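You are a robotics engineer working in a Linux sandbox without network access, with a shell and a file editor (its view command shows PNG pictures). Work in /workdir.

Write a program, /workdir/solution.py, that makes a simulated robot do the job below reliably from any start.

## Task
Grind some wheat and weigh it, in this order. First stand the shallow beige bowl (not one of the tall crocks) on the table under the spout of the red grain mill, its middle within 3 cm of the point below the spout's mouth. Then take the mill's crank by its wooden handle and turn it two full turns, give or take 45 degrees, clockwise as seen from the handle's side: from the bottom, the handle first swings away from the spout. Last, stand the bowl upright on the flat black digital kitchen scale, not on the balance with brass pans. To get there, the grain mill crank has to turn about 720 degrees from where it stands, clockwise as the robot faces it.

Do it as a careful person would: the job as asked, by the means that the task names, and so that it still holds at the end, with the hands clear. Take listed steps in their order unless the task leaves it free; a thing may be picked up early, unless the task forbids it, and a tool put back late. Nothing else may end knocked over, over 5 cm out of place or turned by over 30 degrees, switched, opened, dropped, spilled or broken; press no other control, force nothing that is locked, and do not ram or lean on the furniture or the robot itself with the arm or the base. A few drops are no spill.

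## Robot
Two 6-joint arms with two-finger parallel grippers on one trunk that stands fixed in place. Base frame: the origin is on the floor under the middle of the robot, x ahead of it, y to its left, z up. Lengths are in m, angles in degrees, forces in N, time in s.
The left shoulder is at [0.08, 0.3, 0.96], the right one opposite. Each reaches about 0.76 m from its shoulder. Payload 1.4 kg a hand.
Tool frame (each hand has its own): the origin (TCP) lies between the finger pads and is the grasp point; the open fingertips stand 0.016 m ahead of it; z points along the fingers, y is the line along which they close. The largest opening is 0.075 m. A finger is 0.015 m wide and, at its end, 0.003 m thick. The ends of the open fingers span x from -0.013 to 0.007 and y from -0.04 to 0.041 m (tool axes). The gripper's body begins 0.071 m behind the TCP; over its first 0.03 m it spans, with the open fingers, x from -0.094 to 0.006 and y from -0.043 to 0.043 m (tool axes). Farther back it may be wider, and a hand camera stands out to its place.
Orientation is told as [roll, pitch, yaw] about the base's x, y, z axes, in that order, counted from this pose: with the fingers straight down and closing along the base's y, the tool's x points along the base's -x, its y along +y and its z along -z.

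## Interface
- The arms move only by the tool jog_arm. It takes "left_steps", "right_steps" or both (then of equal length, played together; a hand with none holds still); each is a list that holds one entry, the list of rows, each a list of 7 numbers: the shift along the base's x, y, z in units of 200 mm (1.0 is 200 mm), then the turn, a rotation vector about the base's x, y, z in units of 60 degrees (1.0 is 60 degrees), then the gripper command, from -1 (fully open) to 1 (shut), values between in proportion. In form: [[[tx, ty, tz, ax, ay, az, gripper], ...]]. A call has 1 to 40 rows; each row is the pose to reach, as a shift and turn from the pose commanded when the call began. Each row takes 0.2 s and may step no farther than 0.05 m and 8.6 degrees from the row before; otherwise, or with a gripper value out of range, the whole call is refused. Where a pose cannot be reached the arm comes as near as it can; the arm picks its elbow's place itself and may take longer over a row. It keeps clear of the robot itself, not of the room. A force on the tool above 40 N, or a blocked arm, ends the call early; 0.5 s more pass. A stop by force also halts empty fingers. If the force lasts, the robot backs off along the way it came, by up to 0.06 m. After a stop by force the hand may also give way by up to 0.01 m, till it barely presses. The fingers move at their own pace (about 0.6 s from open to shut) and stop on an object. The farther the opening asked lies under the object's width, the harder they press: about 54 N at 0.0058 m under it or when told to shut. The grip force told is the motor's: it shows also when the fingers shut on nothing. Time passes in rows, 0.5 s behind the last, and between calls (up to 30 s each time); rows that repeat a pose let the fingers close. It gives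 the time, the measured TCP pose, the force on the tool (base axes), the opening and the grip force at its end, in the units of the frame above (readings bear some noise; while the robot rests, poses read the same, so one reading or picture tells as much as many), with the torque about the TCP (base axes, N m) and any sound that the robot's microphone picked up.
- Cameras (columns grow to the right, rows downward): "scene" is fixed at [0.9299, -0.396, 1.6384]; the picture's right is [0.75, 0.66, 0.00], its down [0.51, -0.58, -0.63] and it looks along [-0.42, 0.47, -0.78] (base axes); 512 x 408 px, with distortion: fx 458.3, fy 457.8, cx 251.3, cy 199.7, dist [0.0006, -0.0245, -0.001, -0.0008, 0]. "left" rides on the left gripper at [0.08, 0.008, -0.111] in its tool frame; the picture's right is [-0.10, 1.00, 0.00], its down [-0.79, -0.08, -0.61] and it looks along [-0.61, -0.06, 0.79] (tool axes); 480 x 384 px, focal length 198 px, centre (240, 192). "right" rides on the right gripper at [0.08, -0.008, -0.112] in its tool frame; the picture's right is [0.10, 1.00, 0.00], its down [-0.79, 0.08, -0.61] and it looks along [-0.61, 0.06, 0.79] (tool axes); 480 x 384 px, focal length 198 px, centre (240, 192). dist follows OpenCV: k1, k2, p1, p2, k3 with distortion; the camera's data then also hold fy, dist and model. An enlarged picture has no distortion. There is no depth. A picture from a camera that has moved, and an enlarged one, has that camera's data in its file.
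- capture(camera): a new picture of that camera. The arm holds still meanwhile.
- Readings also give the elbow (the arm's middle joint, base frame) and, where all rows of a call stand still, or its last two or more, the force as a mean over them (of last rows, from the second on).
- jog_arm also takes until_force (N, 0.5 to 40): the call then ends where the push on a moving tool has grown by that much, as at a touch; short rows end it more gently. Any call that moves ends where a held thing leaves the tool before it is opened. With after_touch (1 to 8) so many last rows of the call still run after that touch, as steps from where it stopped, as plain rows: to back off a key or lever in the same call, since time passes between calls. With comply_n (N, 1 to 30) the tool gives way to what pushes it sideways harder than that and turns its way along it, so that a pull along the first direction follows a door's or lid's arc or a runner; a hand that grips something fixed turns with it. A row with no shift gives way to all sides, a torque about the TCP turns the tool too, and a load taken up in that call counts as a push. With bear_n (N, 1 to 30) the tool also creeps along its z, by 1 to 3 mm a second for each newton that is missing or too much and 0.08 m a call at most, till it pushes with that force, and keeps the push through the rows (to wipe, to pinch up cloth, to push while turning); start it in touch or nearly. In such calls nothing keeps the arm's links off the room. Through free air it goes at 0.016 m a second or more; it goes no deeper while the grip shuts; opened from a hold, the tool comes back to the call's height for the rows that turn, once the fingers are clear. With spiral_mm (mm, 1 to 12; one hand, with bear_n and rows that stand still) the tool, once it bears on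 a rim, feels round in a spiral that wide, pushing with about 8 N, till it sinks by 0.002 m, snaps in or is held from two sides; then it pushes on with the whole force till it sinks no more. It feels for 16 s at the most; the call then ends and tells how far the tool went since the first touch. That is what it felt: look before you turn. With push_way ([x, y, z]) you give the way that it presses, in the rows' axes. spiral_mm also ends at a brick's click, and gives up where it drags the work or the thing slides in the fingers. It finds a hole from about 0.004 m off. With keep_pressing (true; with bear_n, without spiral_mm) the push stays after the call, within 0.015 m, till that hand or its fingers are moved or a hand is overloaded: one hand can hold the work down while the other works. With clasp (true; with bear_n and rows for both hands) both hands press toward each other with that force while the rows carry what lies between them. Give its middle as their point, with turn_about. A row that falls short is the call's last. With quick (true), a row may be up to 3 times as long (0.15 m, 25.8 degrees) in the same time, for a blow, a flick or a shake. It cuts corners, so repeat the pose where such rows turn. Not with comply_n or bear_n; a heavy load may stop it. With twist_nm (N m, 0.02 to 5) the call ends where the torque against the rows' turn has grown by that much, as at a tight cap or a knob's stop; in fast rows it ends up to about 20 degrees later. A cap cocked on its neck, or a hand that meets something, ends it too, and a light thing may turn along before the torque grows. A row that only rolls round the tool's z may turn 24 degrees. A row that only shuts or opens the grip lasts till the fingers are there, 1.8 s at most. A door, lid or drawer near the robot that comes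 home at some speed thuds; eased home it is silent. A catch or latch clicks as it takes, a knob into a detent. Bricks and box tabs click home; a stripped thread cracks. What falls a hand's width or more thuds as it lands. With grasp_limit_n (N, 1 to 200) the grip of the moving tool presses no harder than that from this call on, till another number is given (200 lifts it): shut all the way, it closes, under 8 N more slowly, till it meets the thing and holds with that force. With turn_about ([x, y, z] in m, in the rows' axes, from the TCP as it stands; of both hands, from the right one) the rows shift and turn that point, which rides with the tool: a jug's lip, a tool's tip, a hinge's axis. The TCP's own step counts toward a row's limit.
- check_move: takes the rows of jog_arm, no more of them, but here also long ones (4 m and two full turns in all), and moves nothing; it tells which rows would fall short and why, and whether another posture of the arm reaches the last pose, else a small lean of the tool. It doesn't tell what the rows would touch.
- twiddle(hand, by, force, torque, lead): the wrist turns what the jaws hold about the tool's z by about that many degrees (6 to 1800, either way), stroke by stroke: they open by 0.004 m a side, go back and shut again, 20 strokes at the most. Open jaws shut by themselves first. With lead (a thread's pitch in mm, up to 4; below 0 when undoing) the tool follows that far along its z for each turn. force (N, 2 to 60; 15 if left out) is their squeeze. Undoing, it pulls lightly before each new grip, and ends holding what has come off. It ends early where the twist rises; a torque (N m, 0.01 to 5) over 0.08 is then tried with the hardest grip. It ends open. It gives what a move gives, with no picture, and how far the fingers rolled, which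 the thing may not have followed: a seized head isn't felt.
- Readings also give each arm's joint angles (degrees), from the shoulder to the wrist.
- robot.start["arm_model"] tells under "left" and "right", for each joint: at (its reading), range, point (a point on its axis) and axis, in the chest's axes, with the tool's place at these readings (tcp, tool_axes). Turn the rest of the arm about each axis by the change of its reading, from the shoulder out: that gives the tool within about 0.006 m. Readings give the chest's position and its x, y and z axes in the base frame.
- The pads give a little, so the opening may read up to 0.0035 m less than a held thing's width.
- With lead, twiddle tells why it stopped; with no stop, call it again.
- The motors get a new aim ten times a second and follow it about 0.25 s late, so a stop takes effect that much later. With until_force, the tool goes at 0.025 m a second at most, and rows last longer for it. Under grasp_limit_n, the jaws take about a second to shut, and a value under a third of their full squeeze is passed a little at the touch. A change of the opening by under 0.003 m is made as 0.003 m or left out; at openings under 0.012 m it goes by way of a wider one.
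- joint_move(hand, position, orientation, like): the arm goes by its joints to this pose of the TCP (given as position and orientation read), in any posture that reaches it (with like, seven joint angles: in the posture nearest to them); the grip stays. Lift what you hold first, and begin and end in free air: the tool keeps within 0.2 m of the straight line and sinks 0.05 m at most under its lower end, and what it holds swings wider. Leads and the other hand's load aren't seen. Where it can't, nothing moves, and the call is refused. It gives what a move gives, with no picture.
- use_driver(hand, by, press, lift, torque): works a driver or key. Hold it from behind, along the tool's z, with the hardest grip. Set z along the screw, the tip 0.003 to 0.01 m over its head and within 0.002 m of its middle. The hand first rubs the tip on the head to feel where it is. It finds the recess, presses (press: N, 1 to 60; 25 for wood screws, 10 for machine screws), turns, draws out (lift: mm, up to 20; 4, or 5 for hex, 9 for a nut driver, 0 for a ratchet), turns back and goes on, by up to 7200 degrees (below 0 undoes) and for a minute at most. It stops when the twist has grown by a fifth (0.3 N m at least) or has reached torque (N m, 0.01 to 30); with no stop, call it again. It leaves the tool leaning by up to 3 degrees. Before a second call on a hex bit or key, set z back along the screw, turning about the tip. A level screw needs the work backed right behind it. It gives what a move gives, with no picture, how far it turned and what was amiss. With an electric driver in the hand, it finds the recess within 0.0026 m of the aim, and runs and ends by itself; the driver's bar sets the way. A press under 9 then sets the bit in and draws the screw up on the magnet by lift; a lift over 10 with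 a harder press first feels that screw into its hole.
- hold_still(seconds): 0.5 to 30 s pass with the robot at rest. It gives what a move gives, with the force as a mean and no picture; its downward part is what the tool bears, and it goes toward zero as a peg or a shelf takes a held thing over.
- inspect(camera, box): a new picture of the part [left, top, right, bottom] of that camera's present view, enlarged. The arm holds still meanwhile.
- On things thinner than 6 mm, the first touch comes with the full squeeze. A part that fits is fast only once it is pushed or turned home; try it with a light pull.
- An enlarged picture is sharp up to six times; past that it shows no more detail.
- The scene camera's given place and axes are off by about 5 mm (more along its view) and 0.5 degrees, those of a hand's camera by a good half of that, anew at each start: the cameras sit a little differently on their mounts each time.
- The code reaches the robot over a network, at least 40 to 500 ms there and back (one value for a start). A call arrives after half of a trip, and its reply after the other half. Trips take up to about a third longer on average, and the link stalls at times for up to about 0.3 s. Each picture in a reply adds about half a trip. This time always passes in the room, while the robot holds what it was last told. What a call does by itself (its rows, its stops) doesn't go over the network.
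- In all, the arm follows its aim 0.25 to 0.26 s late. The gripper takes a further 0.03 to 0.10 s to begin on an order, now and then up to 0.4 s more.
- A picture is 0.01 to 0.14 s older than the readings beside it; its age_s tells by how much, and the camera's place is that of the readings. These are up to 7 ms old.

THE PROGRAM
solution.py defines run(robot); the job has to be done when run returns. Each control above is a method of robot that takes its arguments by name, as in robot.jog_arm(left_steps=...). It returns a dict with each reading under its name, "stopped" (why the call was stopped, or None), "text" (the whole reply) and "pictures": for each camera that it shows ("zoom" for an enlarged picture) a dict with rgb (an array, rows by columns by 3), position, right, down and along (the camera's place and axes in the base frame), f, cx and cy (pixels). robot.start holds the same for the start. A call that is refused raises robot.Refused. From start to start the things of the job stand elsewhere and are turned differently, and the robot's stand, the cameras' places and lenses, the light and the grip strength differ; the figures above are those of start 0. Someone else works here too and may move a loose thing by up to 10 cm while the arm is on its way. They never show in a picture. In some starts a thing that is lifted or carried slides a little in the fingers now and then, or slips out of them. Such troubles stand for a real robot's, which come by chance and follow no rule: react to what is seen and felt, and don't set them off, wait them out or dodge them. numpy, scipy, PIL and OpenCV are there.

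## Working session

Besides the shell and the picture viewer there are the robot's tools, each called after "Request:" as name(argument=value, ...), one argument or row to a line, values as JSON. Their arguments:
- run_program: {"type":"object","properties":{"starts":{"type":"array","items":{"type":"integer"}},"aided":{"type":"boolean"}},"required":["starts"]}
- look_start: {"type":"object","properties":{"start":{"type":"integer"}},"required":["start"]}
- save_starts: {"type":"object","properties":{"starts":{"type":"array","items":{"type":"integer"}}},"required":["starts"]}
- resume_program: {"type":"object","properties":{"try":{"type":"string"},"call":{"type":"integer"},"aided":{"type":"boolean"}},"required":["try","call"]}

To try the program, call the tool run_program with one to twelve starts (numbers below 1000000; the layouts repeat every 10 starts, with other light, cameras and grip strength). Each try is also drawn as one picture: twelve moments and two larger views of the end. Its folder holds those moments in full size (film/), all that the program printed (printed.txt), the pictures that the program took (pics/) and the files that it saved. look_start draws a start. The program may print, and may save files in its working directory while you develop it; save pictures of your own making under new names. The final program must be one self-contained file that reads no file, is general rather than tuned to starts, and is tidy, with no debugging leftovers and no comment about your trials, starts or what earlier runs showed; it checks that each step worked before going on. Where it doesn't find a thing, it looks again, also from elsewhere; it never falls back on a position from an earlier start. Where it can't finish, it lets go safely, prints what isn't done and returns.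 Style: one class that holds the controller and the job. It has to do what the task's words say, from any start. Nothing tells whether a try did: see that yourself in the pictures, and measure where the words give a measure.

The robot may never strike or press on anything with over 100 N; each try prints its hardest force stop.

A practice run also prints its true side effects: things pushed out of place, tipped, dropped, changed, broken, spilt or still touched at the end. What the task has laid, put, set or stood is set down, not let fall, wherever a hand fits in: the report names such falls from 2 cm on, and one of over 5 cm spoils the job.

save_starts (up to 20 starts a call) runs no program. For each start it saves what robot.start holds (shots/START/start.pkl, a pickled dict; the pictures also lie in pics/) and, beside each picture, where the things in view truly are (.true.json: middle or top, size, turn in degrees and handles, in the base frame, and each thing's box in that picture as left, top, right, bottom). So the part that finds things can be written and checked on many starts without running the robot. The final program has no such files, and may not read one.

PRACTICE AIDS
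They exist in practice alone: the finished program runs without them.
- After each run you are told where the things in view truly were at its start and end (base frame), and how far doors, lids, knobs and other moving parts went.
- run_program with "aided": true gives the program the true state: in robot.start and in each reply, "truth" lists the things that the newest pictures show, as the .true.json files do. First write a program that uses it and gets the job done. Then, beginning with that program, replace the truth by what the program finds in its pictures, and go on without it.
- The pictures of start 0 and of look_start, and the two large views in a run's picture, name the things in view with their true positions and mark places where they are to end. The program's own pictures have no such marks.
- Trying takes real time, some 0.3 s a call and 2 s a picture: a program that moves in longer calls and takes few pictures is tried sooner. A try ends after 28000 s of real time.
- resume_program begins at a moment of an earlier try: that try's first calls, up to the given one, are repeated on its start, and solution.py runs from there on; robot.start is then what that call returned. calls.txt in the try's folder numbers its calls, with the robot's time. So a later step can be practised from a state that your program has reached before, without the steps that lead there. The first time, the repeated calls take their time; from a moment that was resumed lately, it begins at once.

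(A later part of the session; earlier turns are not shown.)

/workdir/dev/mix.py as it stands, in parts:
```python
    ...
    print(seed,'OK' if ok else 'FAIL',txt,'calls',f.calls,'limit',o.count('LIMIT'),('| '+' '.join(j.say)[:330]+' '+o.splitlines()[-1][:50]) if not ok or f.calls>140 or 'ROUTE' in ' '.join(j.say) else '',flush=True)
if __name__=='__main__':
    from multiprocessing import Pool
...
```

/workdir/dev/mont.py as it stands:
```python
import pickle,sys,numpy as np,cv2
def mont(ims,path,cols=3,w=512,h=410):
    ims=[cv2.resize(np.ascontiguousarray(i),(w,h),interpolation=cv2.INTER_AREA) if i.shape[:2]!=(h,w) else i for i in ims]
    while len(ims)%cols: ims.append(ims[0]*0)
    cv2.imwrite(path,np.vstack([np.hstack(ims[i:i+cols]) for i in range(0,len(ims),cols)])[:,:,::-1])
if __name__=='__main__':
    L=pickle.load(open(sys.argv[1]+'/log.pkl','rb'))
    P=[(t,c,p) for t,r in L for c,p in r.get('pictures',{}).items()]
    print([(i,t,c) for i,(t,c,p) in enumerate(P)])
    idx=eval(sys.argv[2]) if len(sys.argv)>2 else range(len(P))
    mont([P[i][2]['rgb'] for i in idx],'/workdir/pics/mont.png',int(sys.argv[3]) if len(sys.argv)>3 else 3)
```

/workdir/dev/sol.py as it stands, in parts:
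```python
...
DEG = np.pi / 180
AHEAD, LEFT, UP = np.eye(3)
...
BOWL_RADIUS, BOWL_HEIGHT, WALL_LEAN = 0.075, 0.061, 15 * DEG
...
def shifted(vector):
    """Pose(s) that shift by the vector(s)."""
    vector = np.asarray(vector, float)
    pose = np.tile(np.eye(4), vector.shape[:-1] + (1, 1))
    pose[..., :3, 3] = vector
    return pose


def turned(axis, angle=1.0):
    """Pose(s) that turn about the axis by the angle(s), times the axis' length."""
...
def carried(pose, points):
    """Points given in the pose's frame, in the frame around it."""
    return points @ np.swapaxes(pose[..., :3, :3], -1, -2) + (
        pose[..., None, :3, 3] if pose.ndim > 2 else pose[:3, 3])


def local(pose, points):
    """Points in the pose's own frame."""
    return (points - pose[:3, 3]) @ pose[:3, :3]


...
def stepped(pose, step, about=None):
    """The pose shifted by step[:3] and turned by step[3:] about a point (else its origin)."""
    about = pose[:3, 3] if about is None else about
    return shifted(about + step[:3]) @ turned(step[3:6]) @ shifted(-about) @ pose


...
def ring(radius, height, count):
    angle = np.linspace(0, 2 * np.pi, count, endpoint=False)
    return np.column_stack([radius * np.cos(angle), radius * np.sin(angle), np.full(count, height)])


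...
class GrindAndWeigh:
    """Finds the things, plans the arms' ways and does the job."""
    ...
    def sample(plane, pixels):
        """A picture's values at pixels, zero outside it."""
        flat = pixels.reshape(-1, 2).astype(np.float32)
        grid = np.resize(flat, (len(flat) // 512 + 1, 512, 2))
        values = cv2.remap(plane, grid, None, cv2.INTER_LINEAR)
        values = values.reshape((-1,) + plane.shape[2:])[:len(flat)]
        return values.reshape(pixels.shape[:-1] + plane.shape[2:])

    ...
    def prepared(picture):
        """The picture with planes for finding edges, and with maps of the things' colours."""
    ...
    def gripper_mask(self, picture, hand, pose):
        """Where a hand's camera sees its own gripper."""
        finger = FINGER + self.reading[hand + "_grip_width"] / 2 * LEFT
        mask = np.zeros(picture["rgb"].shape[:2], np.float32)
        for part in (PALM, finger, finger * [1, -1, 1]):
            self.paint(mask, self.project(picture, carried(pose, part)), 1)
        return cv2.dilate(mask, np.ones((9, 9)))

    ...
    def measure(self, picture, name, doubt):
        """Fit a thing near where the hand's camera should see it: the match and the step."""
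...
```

Request:
resume_program(
  try="031_start124",
  call=19,
  aided=true,
)

```text
start 124: the program ran to its end; ended at 56 s after 2 calls; force stops 0; side effects: none; picture: runs/032_start124/film.png
truly, at the start (base frame, m): flour bowl middle [0.904, -0.306, 0.871], turned -161.0 degrees; grain mill catching spot top [0.704, -0.159, 0.84], turned -135.0 degrees; grain mill crank middle [0.66, 0.061, 0.952], turned to -0.0 degrees (shut 0.0, open 360.0); kitchen scale pan top [0.543, -0.337, 0.858], turned 45.0 degrees; kitchen scale middle [0.556, -0.349, 0.849], turned 45.0 degrees; kitchen scale tare button middle [0.655, -0.371, 0.859], slid to -0.0 (shut 0.0, open 0.002)
truly, at the end (base frame, m): flour bowl middle [0.904, -0.306, 0.871], turned -161.0 degrees; grain mill crank middle [0.66, 0.061, 0.952], turned to -0.0 degrees (shut 0.0, open 360.0); kitchen scale pan top [0.543, -0.337, 0.858], turned 45.0 degrees; kitchen scale tare button middle [0.655, -0.371, 0.859], slid to -0.0 (shut 0.0, open 0.002); kitchen scale middle [0.556, -0.349, 0.849], turned 45.0 degrees; coffee crock middle [1.107, -0.392, 0.9], turned -135.0 degrees; utensil drawer middle [0.596, -0.375, 0.712], slid to 0.0 (shut 0.0, open 0.319); flour crock middle [0.838, -0.646, 0.925], turned -135.0 degrees
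truly, parts that move: grain mill crank turns from 0 (shut) to 360 (open) degrees: -0 at the start, -0 to -0 on the way, -0 at the end; kitchen scale tare button slides from 0 (shut) to 2 (open) mm: -0 at the start, -0 to -0 on the way, -0 at the end; utensil drawer slides from 0 (shut) to 319 (open) mm: 0 at the start, 0 to 0 on the way, 0 at the end
{'stopped': None, 't': 54.5, 'right_position': [0.8273, -0.3052, 0.8947], 'right_orientation': [-82.2, -9.6, 108.9], 'right_contact_force': [-12.4, -0.3, 2.9], 'right_moment': [0.0, -0.11, -0.03], 'right_grip_width': 0.0502, 'right_finger_force': 0.0, 'right_joint angles': [-2.0, 82.0, 0.0, 36.0, -19.7, 68.0, -83.5], 'right_elbow': [0.3408, -0.31, 0.997], "right joints allow a turn about the tool's z of": [40.0, -30.0]}
t: 54.5
left_position: [0.0811, 0.5289, 1.0959]
left_orientation: [-0.3, -39.6, 85.2]
left_contact_force: [-0.5, 0.6, 1.6]
left_moment: [-0.04, -0.01, 0.0]
left_grip_width: 0.0749
left_finger_force: 0.1
left_joint angles: [-84.8, -29.8, 0.0, 105.2, 65.0, 89.9, 0.3]
left_elbow: [0.0498, 0.1891, 1.1889]
right_position: [0.8273, -0.3052, 0.8947]
right_orientation: [-82.2, -9.6, 108.9]
right_contact_force: [-12.4, -0.3, 2.9]
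right_moment: [0.0, -0.11, -0.03]
right_grip_width: 0.0502
right_finger_force: 0.0
right_joint angles: [-2.0, 82.0, 0.0, 36.0, -19.7, 68.0, -83.5]
right_elbow: [0.3408, -0.31,
[{'name': 'flour bowl', 'centre': [0.904, -0.306, 0.871], 'size': [0.15, 0.15, 0.061], 'yaw': -161.0, 'tilt': 0, 'foot_top_z': [0.84, 0.901]}]
```

Request:
resume_program(
  try="031_start124",
  call=20,
  aided=true,
)

```text
start 124: the program ran to its end; ended at 57 s after 2 calls; force stops 1, the hardest at 40 N; side effects: flour bowl tipped; flour bowl is still touched; picture: runs/033_start124/film.png
truly, at the start (base frame, m): flour bowl middle [0.904, -0.306, 0.871], turned -161.0 degrees; grain mill catching spot top [0.704, -0.159, 0.84], turned -135.0 degrees; grain mill crank middle [0.66, 0.061, 0.952], turned to -0.0 degrees (shut 0.0, open 360.0); kitchen scale pan top [0.543, -0.337, 0.858], turned 45.0 degrees; kitchen scale middle [0.556, -0.349, 0.849], turned 45.0 degrees; kitchen scale tare button middle [0.655, -0.371, 0.859], slid to -0.0 (shut 0.0, open 0.002)
truly, at the end (base frame, m): flour bowl middle [0.899, -0.311, 0.894], turned -159.0 degrees; grain mill crank middle [0.66, 0.061, 0.952], turned to -0.0 degrees (shut 0.0, open 360.0); kitchen scale pan top [0.543, -0.337, 0.858], turned 45.0 degrees; kitchen scale tare button middle [0.655, -0.371, 0.859], slid to -0.0 (shut 0.0, open 0.002); kitchen scale middle [0.556, -0.349, 0.849], turned 45.0 degrees; coffee crock middle [1.107, -0.392, 0.9], turned -135.0 degrees; flour crock middle [0.838, -0.646, 0.925], turned -135.0 degrees
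truly, parts that move: grain mill crank turns from 0 (shut) to 360 (open) degrees: -0 at the start, -0 to -0 on the way, -0 at the end; kitchen scale tare button slides from 0 (shut) to 2 (open) mm: -0 at the start, -0 to -0 on the way, -0 at the end
{'stopped': 'stopped in row 1 (right hand): the force on the tool passed its limit at 40 N (the readings are from after the stop); the commanded pose is now the measured one', 't': 56.1, 'right_position': [0.8224, -0.3058, 0.8634], 'right_orientation': [-77.2, -12.2, 107.8], 'right_contact_force': [7.2, -0.2, -0.2], 'right_mean force': [-6.82, -0.29, 1.95], 'right_moment': [-0.06, 0.53, 0.0], 'right_grip_width': 0.004, 'right_finger_force': 54.9, 'right_joint angles': [-2.1, 83.1, 0.0, 35.7, -15.4, 67.9, -82.7], 'right_elbow': [0.342, -0.3099, 0.9921], "right joints allow a turn about the tool's z of": [40.0, -30.0]}
t: 56.1
left_position: [0.0813, 0.5289, 1.0959]
left_orientation: [-0.3, -39.6, 85.2]
left_contact_force: [-0.7, 0.0, 0.4]
left_mean force: [0.22, 0.7, 1.04]
left_moment: [-0.02, -0.04, 0.02]
left_grip_width: 0.0749
left_finger_force: 0.1
left_joint angles: [-84.8, -29.8, 0.0, 105.2, 65.0, 89.9, 0.3]
left_elbow: [0.0498, 0.189, 1.1891]
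right_position: [0.8224, -0.3058, 0.8634]
right_orientation: [-77.2, -12.2, 107.8]
right_contact_force: [7.2, -0.2, -0.2]
right_mean force: [-6.82, -0.29, 1.95]
right_moment: [-0.06, 0.53, 0.0]
right_grip_width: 0.004
right_finger_force: 54.9
right_joint angles:
[{'name': 'flour bowl', 'centre': [0.899, -0.311, 0.894], 'size': [0.15, 0.15, 0.061], 'yaw': -159.0, 'tilt': 53, 'foot_top_z': [0.804, 0.984]}]
```

Request:
resume_program(
  try="031_start124",
  call=23,
  aided=true,
)

```text
start 124: the program ran to its end; ended at 61 s after 2 calls; force stops 1, the hardest at 40 N; side effects: flour bowl tipped; flour bowl is still touched; picture: runs/034_start124/film.png
truly, at the start (base frame, m): flour bowl middle [0.904, -0.306, 0.871], turned -161.0 degrees; grain mill catching spot top [0.704, -0.159, 0.84], turned -135.0 degrees; grain mill crank middle [0.66, 0.061, 0.952], turned to -0.0 degrees (shut 0.0, open 360.0); kitchen scale pan top [0.543, -0.337, 0.858], turned 45.0 degrees; kitchen scale middle [0.556, -0.349, 0.849], turned 45.0 degrees; kitchen scale tare button middle [0.655, -0.371, 0.859], slid to -0.0 (shut 0.0, open 0.002)
truly, at the end (base frame, m): flour bowl middle [0.897, -0.312, 0.892], turned -160.0 degrees; grain mill crank middle [0.66, 0.061, 0.952], turned to -0.0 degrees (shut 0.0, open 360.0); kitchen scale pan top [0.543, -0.337, 0.858], turned 45.0 degrees; kitchen scale tare button middle [0.655, -0.371, 0.859], slid to -0.0 (shut 0.0, open 0.002); kitchen scale middle [0.556, -0.349, 0.849], turned 45.0 degrees; coffee crock middle [1.107, -0.392, 0.9], turned -135.0 degrees; flour crock middle [0.838, -0.646, 0.925], turned -135.0 degrees
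truly, parts that move: grain mill crank turns from 0 (shut) to 360 (open) degrees: -0 at the start, -0 to -0 on the way, -0 at the end; kitchen scale tare button slides from 0 (shut) to 2 (open) mm: -0 at the start, -0 to -0 on the way, -0 at the end
{'stopped': None, 't': 60.1, 'right_position': [0.8201, -0.3066, 0.8646], 'right_orientation': [-76.7, -12.4, 107.4], 'right_contact_force': [-3.1, -0.5, 0.4], 'right_moment': [0.05, 0.33, 0.02], 'right_grip_width': 0.004, 'right_finger_force': 55.1, 'right_joint angles': [-2.1, 81.8, 0.0, 37.7, -15.4, 68.1, -82.5], 'right_elbow': [0.3408, -0.31, 0.998], "right joints allow a turn about the tool's z of": [50.0, -30.0]}
t: 60.1
left_position: [0.0812, 0.5289, 1.0959]
left_orientation: [-0.3, -39.6, 85.2]
left_contact_force: [-0.7, 0.0, 0.4]
left_moment: [0.0, 0.01, -0.01]
left_grip_width: 0.0749
left_finger_force: 0.1
left_joint angles: [-84.8, -29.8, 0.0, 105.2, 65.0, 89.9, 0.3]
left_elbow: [0.0498, 0.1891, 1.1889]
right_position: [0.8201, -0.3066, 0.8646]
right_orientation: [-76.7, -12.4, 107.4]
right_contact_force: [-3.1, -0.5, 0.4]
right_moment: [0.05, 0.33, 0.02]
right_grip_width: 0.004
right_finger_force: 55.1
right_joint angles: [-2.1, 81.8, 0.0, 37.7, -15.4, 68.1, -82.5]
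right_elbow: [0.3408, -0.31, 0
[{'name': 'flour bowl', 'centre': [0.897, -0.312, 0.892], 'size': [0.15, 0.15, 0.061], 'yaw': -160.0, 'tilt': 52, 'foot_top_z': [0.803, 0.982]}]
```

Request:
resume_program(
  try="031_start124",
  call=25,
  aided=true,
)

```text
start 124: the program ran to its end; ended at 68 s after 2 calls; force stops 0; side effects: flour bowl was let fall 3 cm into its place; picture: runs/035_start124/film.png
truly, at the start (base frame, m): flour bowl middle [0.904, -0.306, 0.871], turned -161.0 degrees; grain mill catching spot top [0.704, -0.159, 0.84], turned -135.0 degrees; grain mill crank middle [0.66, 0.061, 0.952], turned to -0.0 degrees (shut 0.0, open 360.0); kitchen scale pan top [0.543, -0.337, 0.858], turned 45.0 degrees; kitchen scale middle [0.556, -0.349, 0.849], turned 45.0 degrees; kitchen scale tare button middle [0.655, -0.371, 0.859], slid to -0.0 (shut 0.0, open 0.002)
truly, at the end (base frame, m): flour bowl middle [0.955, -0.305, 0.871], turned -166.0 degrees; grain mill catching spot top [0.704, -0.159, 0.84], turned -135.0 degrees; grain mill crank middle [0.66, 0.061, 0.952], turned to -0.0 degrees (shut 0.0, open 360.0); kitchen scale pan top [0.543, -0.337, 0.858], turned 45.0 degrees; kitchen scale tare button middle [0.655, -0.371, 0.859], slid to -0.0 (shut 0.0, open 0.002); kitchen scale middle [0.556, -0.349, 0.849], turned 45.0 degrees; coffee crock middle [1.107, -0.392, 0.9], turned -135.0 degrees; flour crock middle [0.838, -0.646, 0.925], turned -135.0 degrees
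truly, parts that move: grain mill crank turns from 0 (shut) to 360 (open) degrees: -0 at the start, -0 to -0 on the way, -0 at the end; kitchen scale tare button slides from 0 (shut) to 2 (open) mm: -0 at the start, -0 to -0 on the way, -0 at the end; coffee mill crank turns from 0 (shut) to 360 (open) degrees: 0 at the start, 0 to 0 on the way, 0 at the end
{'stopped': None, 't': 67.0, 'right_position': [0.7151, -0.2509, 0.9495], 'right_orientation': [-53.2, -17.6, 110.4], 'right_contact_force': [2.6, -0.1, 0.5], 'right_moment': [-0.06, -0.12, -0.07], 'right_grip_width': 0.0, 'right_finger_force': 41.5, 'right_joint angles': [1.5, 48.9, 0.0, 61.5, 18.9, 64.5, -87.8], 'right_elbow': [0.2788, -0.294, 1.134], "right joints allow a turn about the tool's z of": [70.0, -30.0]}
t: 67.0
left_position: [0.0813, 0.5289, 1.0958]
left_orientation: [-0.3, -39.6, 85.2]
left_contact_force: [-0.9, 0.1, 0.5]
left_moment: [0.0, 0.01, -0.02]
left_grip_width: 0.0749
left_finger_force: 0.1
left_joint angles: [-84.8, -29.8, 0.0, 105.2, 65.0, 89.9, 0.3]
left_elbow: [0.0498, 0.1891, 1.1889]
right_position: [0.7151, -0.2509, 0.9495]
right_orientation: [-53.2, -17.6, 110.4]
right_contact_force: [2.6, -0.1, 0.5]
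right_moment: [-0.06, -0.12, -0.07]
right_grip_width: 0.0
right_finger_force: 41.5
right_joint angles: [1.5, 48.9, 0.0, 61.5, 18.9, 64.5, -87.8]
right_elbow: [0.2788, -0.294, 1.
[{'name': 'flour bowl', 'centre': [0.955, -0.305, 0.871], 'size': [0.15, 0.15, 0.061], 'yaw': -166.0, 'tilt': 0, 'foot_top_z': [0.84, 0.901]}]
```

```bash
cd /workdir; cp dev/sol.py solution.py; ls runs | tail -5; ls runs/03[2-5]_start124/pics
```

```text
031_start129
032_start124
033_start124
034_start124
035_start124
runs/032_start124/pics:
029_zoom.json
029_zoom.png
030_right.json
030_right.png

runs/033_start124/pics:
030_zoom.json
030_zoom.png
031_right.json
031_right.png

runs/034_start124/pics:
034_zoom.json
034_zoom.png
035_right.json
035_right.png

runs/035_start124/pics:
038_zoom.json
038_zoom.png
039_right.json
039_right.png
```

```bash
cd /workdir/dev; python - <<'EOF'
from PIL import Image
import numpy as np,cv2,glob
from mont import mont
fs=['../runs/031_start124/film/05_56s.png']+sorted(glob.glob('../runs/03[2-5]_start124/pics/*.png'))
print(glob.glob('../runs/031_start124/film/*'))
ims=[]
for f in fs:
    im=np.array(Image.open(f).convert('RGB').resize((600,480),Image.BICUBIC));cv2.putText(im,f[8:],(5,25),0,.6,(255,255,255),2);ims.append(im)
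mont(ims,'../pics/mont.png',3,600,480)
EOF
```

```text
['../runs/031_start124/film/05_56s.png', '../runs/031_start124/film/08_107s.png', '../runs/031_start124/film/10_145s.png', '../runs/031_start124/film/04_46s.png', '../runs/031_start124/film/01_2s.png', '../runs/031_start124/film/07_85s.png', '../runs/031_start124/film/03_33s.png', '../runs/031_start124/film/11_151s.png', '../runs/031_start124/film/06_74s.png', '../runs/031_start124/film/00_0s.png', '../runs/031_start124/film/02_22s.png', '../runs/031_start124/film/09_117s.png']
```

View /workdir/pics/mont.png

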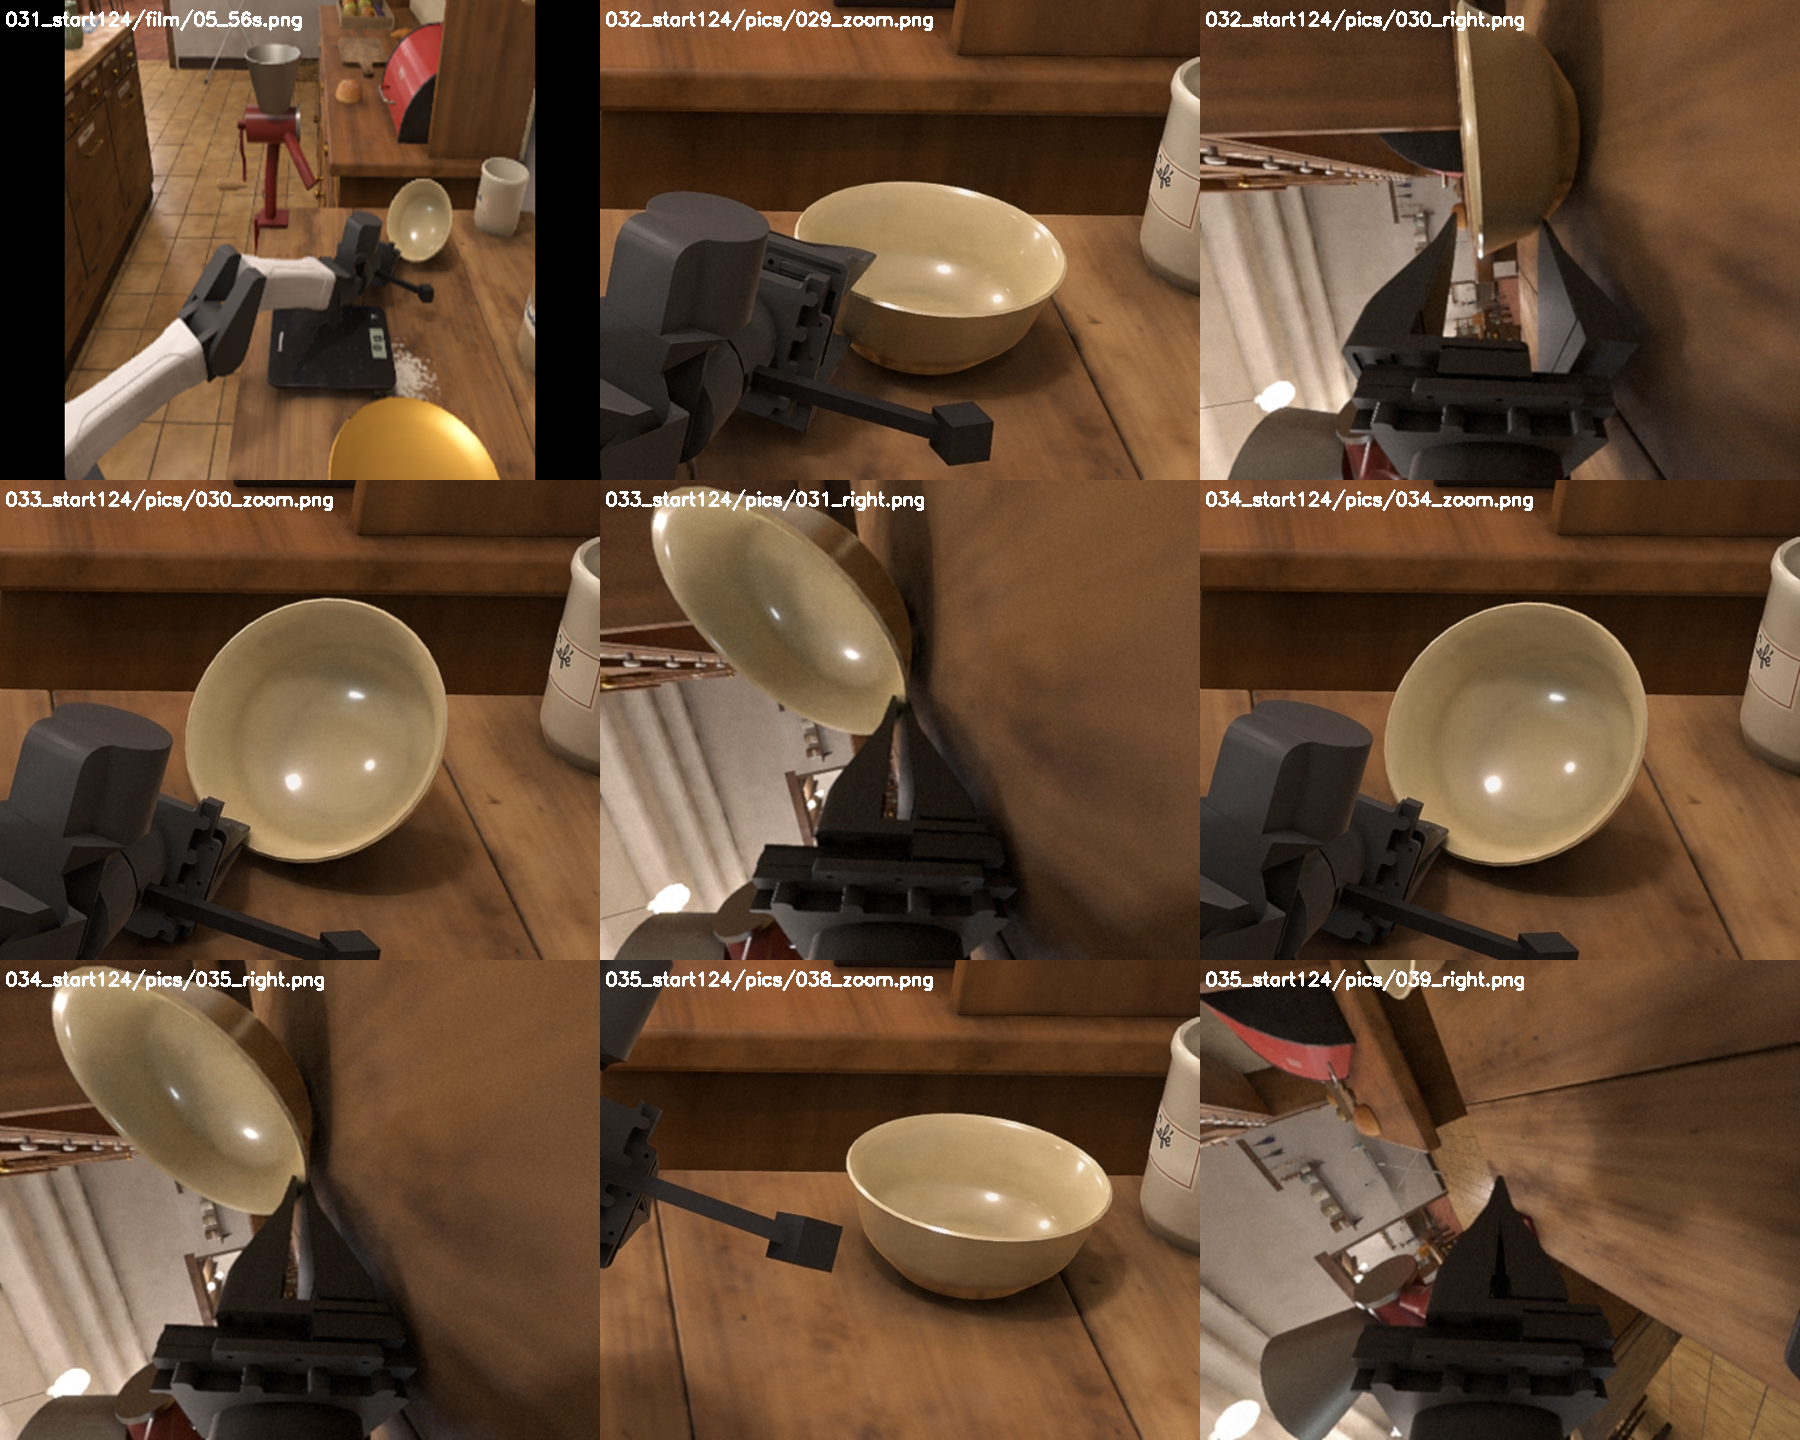

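```bash
cd /workdir/dev; export OMP_NUM_THREADS=1; cat > depth.py <<'EOF'
import sys,glob,json,pickle,types
from PIL import Image
from sol import *
np.set_printoptions(suppress=True,precision=1)
def load(f):
    d=json.load(open(f[:-4]+'.json'))
    p={k:(np.array(v) if isinstance(v,list) else v) for k,v in d.items()};p['rgb']=np.array(Image.open(f).convert('RGB'));return p
def tool_of(p,hand):
    s=1 if hand=='left' else -1
    C=np.array([[-0.10*s,1,0],[-0.79,-0.08*s,-0.61],[-0.61,-0.06*s,0.79]]);U,_,V=np.linalg.svd(C);C=U@V
    R=np.array([p['right'],p['down'],p['along']]).T@C;T=np.eye(4);T[:3,:3]=R;T[:3,3]=p['position']-R@[0.08,0.008*s,-0.1115];return T
def depth(f,centre,tilt,width,hand='right'):
    j=GrindAndWeigh(types.SimpleNamespace(start=pickle.load(open('/workdir/shots/4/start.pkl','rb'))))
    j.things['mill']=shifted([0,2,1]);j.hidden=lambda p,pts,px: j.sample(p['gripper'],px)>0
    p=j.prepared(load(f));T=tool_of(p,hand);j.reading=dict(j.reading,**{hand+'_grip_width':width});p['hand']=hand;p['gripper']=j.gripper_mask(p,hand,T)
    j.things['bowl']=shifted(centre)@turned(LEFT,-tilt*DEG)@shifted(-0.0305*UP)
    m,st=j.measure(p,'bowl',1.0);B=stepped(j.things['bowl'],st,p['position'])
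    rim=local(T,carried(B,ring(BOWL_RADIUS,BOWL_HEIGHT,720)));k=np.where(rim[:,2]<0.06,abs(rim[:,0]),9).argmin()
    print(f,'match',round(m,2),'rim in tool at x=0',rim[k]*1e3,'nearest',rim[rim[:,2].argmin()]*1e3,'step',st[:6]*np.repeat([1e3,1/DEG],3),'read',T[:3,3]*1e3)
if __name__=='__main__':
    depth('../runs/031_start124/pics/019_right.png',[.904,-.306,.871],0,.05)
    depth('../runs/031_start124/pics/025_right.png',[.904,-.306,.871],0,.05)
    depth('../runs/032_start124/pics/030_right.png',[.904,-.306,.871],0,.05)
    depth('../runs/033_start124/pics/031_right.png',[.899,-.311,.894],53,.004)
    depth('../runs/034_start124/pics/035_right.png',[.897,-.312,.892],52,.004)
EOF
python depth.py; for r in ../runs/025_* ../runs/026_*; do echo $r; grep -B4 -A12 "PEEK before" $r/log.txt | grep "PEEK\|correct\|settle\|hover\|!!" | cut -c1-200; done
```

```text
../runs/031_start124/pics/019_right.png match 0.83 rim in tool at x=0 [33.5 16.5 59.9] nearest [70.4 18.2 50.3] step [-12.4  -6.7  -7.5   5.1  -0.9  -0.7] read [ 757.1 -287.1  936.7]
../runs/031_start124/pics/025_right.png match 0.83 rim in tool at x=0 [ 0.   1.8 29.6] nearest [32.3  0.2 22.4] step [-8.7 -3.9 -8.   5.2 -1.2  0.4] read [ 793.1 -308.7  913.4]
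../runs/032_start124/pics/030_right.png match 0.67 rim in tool at x=0 [  0.1 -11.7   7.6] nearest [ 25.1 -13.1   3.5] step [ 6.9  3.9 -9.4  5.8 -1.7 -0.4] read [ 827.3 -304.8  895.3]
../runs/033_start124/pics/031_right.png match 0.73 rim in tool at x=0 [-0.1  2.8  5.8] nearest [ 60.2 -21.3  -7.9] step [-0.5 -9.3  1.8  1.1 -1.4  1.7] read [ 822.2 -305.6  863.7]
../runs/034_start124/pics/035_right.png match 0.82 rim in tool at x=0 [   0.2 -134.8   57.7] nearest [ 59.2 -20.1  -8.4] step [-0.9 -9.1  3.1  1.4 -1.6  1.6] read [ 820.2 -306.2  865. ]
../runs/025_start104
      correct True shift [ 14.4  -3.1 -10.4] turn [ 2.4 -0.6 -5.9] crank 0.0 (call 18, t 48.3)
      settle True miss [-0.8 -0.7  2.4  0.1 -0.4 -0.3] (call 19, t 50.6)
PEEK before [0.904, -0.306, 0.871] tilt 0 P[ 0.831 -0.319  0.898] off[ 0 -2  8  0 -1  0] F[-14   0   3] w0.0499 f0.0 call 20
PEEK shut [0.896, -0.304, 0.909] tilt 57 P[ 0.828 -0.32   0.88 ] off[ -2  -2 -11   0   2   0] F[-8 -1  2] w0.0034 f54.7 call 22
      settle True miss [ 1.1  0.4 -3.1 -0.6  1.4  0. ] (call 25, t 56.0)
      settle True miss [ 1.4  0.8  2.1  0.1 -0.5  0.2] (call 29, t 64.0)
../runs/025_start14
      correct True shift [ 6.6 -8.5 -1.8] turn [-2.5  2.1 -4.2] crank 0.0 (call 17, t 46.1)
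      settle True miss [ 0.9  1.   1.9  0.6 -1.   0.3] (call 18, t 48.0)
PEEK before [0.904, -0.306, 0.871] tilt 0 P[ 0.834 -0.301  0.889] off[ 2  2 10  0 -1  0] F[-17   0   5] w0.0502 f0.1 call 19
PEEK shut [0.904, -0.304, 0.902] tilt 56 P[ 0.831 -0.302  0.867] off[ -2   1 -13   0   2   0] F[4 0 1] w0.0046 f55.2 call 21
      settle True miss [ 0.7 -0.9  2.6  0.8  1.4 -0.1] (call 23, t 52.2)
      settle True miss [-1.3  0.2 -2.7  0.2  0.3 -0.1] (call 26, t 58.8)
../runs/025_start4
      correct True shift [ 4.5  8.5 -2.9] turn [-2.6  0.  -4.9] crank 0.0 (call 18, t 46.7)
      settle True miss [ 1.   0.1  1.5  0.2 -0.5 -0. ] (call 19, t 48.6)
PEEK before [0.904, -0.306, 0.871] tilt 0 P[ 0.834 -0.302  0.89 ] off[ 1  2 10  0 -1  0] F[-15   0   4] w0.0499 f0.1 call 20
PEEK shut [0.897, -0.3, 0.901] tilt 56 P[ 0.831 -0.302  0.865] off[ -3   2 -16   1   4   0] F[ 6  0 -1] w0.006 f54.7 call 22
      settle False miss [ 6.3 -0.1 34.9 -0.1 -3.8  0.1] (call 26, t 53.8)
      settle True miss [ 0.1 -0.5  2.7 -0.1 -0.2 -0. ] (call 29, t 60.5)
../runs/025_start44
      correct True shift [ -0.6   0.5 -10.9] turn [ 2.8 -0.6 -5.1] crank 0.0 (call 17, t 47.7)
      settle True miss [-0.3 -1.5 -1.4  0.7 -0.8 -0.2] (call 18, t 49.8)
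PEEK before [0.904, -0.306, 0.871] tilt 0 P[ 0.834 -0.299  0.896] off[-1 -1  5  0 -1  0] F[-17   0   4] w0.0498 f0.1 call 19
PEEK shut [0.893, -0.311, 0.909] tilt 57 P[ 0.831 -0.299  0.879] off[ -3  -1 -12   0   3   0] F[-10   1   2] w0.0048 f54.9 call 21
      settle True miss [ 0.3 -1.8 -2.1 -0.1  1.4 -0.3] (call 24, t 55.1)
      settle True miss [-0.7 -0.8  3.1  0.2 -0.2 -0.1] (call 27, t 62.0)
../runs/025_start64
../runs/026_start24
      correct True shift [ 3.2  6.1 -9.6] turn [-2.8  0.2 -4.4] crank 0.0 (call 18, t 46.3)
      settle True miss [ 1.1 -2.3  2.2  0.2  0.2  0.1] (call 20, t 49.1)
PEEK before [0.91, -0.305, 0.871] tilt 0 P[ 0.834 -0.313  0.898] off[ 0 -2  2  0  0  0] F[ 3  0 -2] w0.0502 f0.0 call 21
PEEK shut [0.903, -0.31, 0.893] tilt 53 P[ 0.828 -0.312  0.863] off[ -6  -1 -33   1   6   0] F[-15   1   2] w0.0036 f54.6 call 23
      settle True miss [ 2.5 -0.6  2.3  0.5  1.8 -0.3] (call 25, t 52.7)
      settle True miss [ 2.5  1.1 -0.8  0.1  0.1  0.1] (call 28, t 59.5)
../runs/026_start64
      settle True miss [ 0.1 -0.7 -3.9 -0.1  0.8  0.1] (call 22, t 58.1)
PEEK before [0.904, -0.306, 0.871] tilt 0 P[ 0.836 -0.318  0.893] off[ 1  1  5  0 -1  0] F[0 1 1] w0.0498 f0.1 call 23
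   !! call 24 stopped in row 1 (right hand): the force on the tool passed its limit at 40 N (the readings are from after the stop); the commanded pose is now the measured one []
PEEK shut [0.896, -0.305, 0.906] tilt 55 P[ 0.833 -0.318  0.875] off[0 0 0 0 0 0] F[0 0 1] w0.0036 f54.7 call 25
      settle True miss [-0.5  0.4 -5.7 -0.2  1.5  0.1] (call 29, t 65.6)
../runs/026_start74
      correct True shift [ -6.1   6.4 -12.2] turn [ 2.4 -0.9 -5.4] crank 0.0 (call 26, t 88.9)
      settle True miss [ 1.5  0.5  2.5  0.7 -1.   0.3] (call 27, t 90.7)
PEEK before [0.882, -0.255, 0.871] tilt 0 P[ 0.817 -0.276  0.901] off[ 1 -1  9  0 -1  0] F[-13  -1   2] w0.05 f0.0 call 28
PEEK shut [0.879, -0.255, 0.891] tilt 43 P[ 0.811 -0.276  0.876] off[ -6   0 -16  -1   3   0] F[-8 -1  1] w0.0059 f55.5 call 30
      settle True miss [ 0.5  1.4  1.  -0.1  0.9  0.3] (call 33, t 95.2)
      settle True miss [ 1.3 -0.3  4.4 -0.1 -0.6  0.2] (call 37, t 101.1)
```

```bash
cd /workdir/runs; for r in 018* 019* 020* 021* 022* 023* 024*; do n=$(grep -c "^RESULT" $r/log.txt 2>/dev/null); [ "$n" != "0" ] && [ -n "$n" ] && { echo "== $r"; grep "^RESULT" $r/log.txt; grep -n -A4 "^PINCHES = " $r/solution.py; }; done; cd ../dev; grep -n "draw_bowl" -A28 old_p5.txt | head -70
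```

```text
== 024_start12
RESULT d-4 u0 p0 l4 r miss -1,4 pushed 0 -> w5.1 tilt 50 moved -3 KEPT
RESULT d-4 u0 p18 l2 r miss -1,0 pushed 0 -> w0.0 tilt 0 moved 34 lost STOP
RESULT d-4 u8 p0 l4 r miss -1,2 pushed 0 -> w4.3 tilt 35 moved 7 lost
RESULT d-4 u8 p21 l2 r miss 0,2 pushed 0 -> w5.5 tilt 8 moved 11 lost
RESULT d2 u0 p0 l2 r miss -1,2 pushed 77 -> w0.0 tilt 0 moved 0 lost
198:PINCHES = (turned(UP, RIM_PLACES) @ shifted([BOWL_RADIUS - 0.002, 0, BOWL_HEIGHT])
199-           @ turned(LEFT, WALL_LEAN + TIPPINGS)
200-           @ shifted(np.outer(0.015 * np.sin(TIPPINGS), AHEAD)
201-                     + np.outer(0.01 * ramp(TIPPINGS, 35 * DEG, 63 * DEG) - 0.008, UP))
202-           @ turned(unit(AHEAD + LEFT), np.pi) @ turned(UP, STYLES // 7 * np.pi)
```

```bash
cd /workdir/dev; ls; wc -l sol.py; cmp sol.py ../solution.py && echo same
```

```text
__pycache__
bak1
bak2
bak3
bak4
bak5
bak6
base.py
base2.py
build.sh
cal.pkl
depth.py
dev.sh
e1.py
e2.py
ed.py
fakerobot.py
hov.py
kin.py
lay.py
millfit.py
mix.py
mk.sh
mont.py
old_p5.txt
p1_head.py
p2_arm.py
p3_see.py
p4_move.py
p5_job.py
plan.py
probe.py
r1.py
r2.py
replay.py
sol.py
spout.py
spout2.py
t1.py
t10.py
t11.py
t12.py
t13.py
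t14.py
t15.py
t16.py
t17.py
t18.py
t19.py
t2.py
t20.py
t21.py
t22.py
t23.py
t24.py
t25.py
t26.py
t27.py
t28.py
t29.py
t3.py
t30.py
t31.py
t32.py
t33.py
t34.py
t35.py
t36.py
t37.py
t4.py
t5.py
t6.py
t7.py
t8.py
t9.py
tri.py
view.py
vis.py
wrap.py
x1.py
x2.py
x3.py
x4.py
x5.py
x6.py
1237 sol.py
same
```

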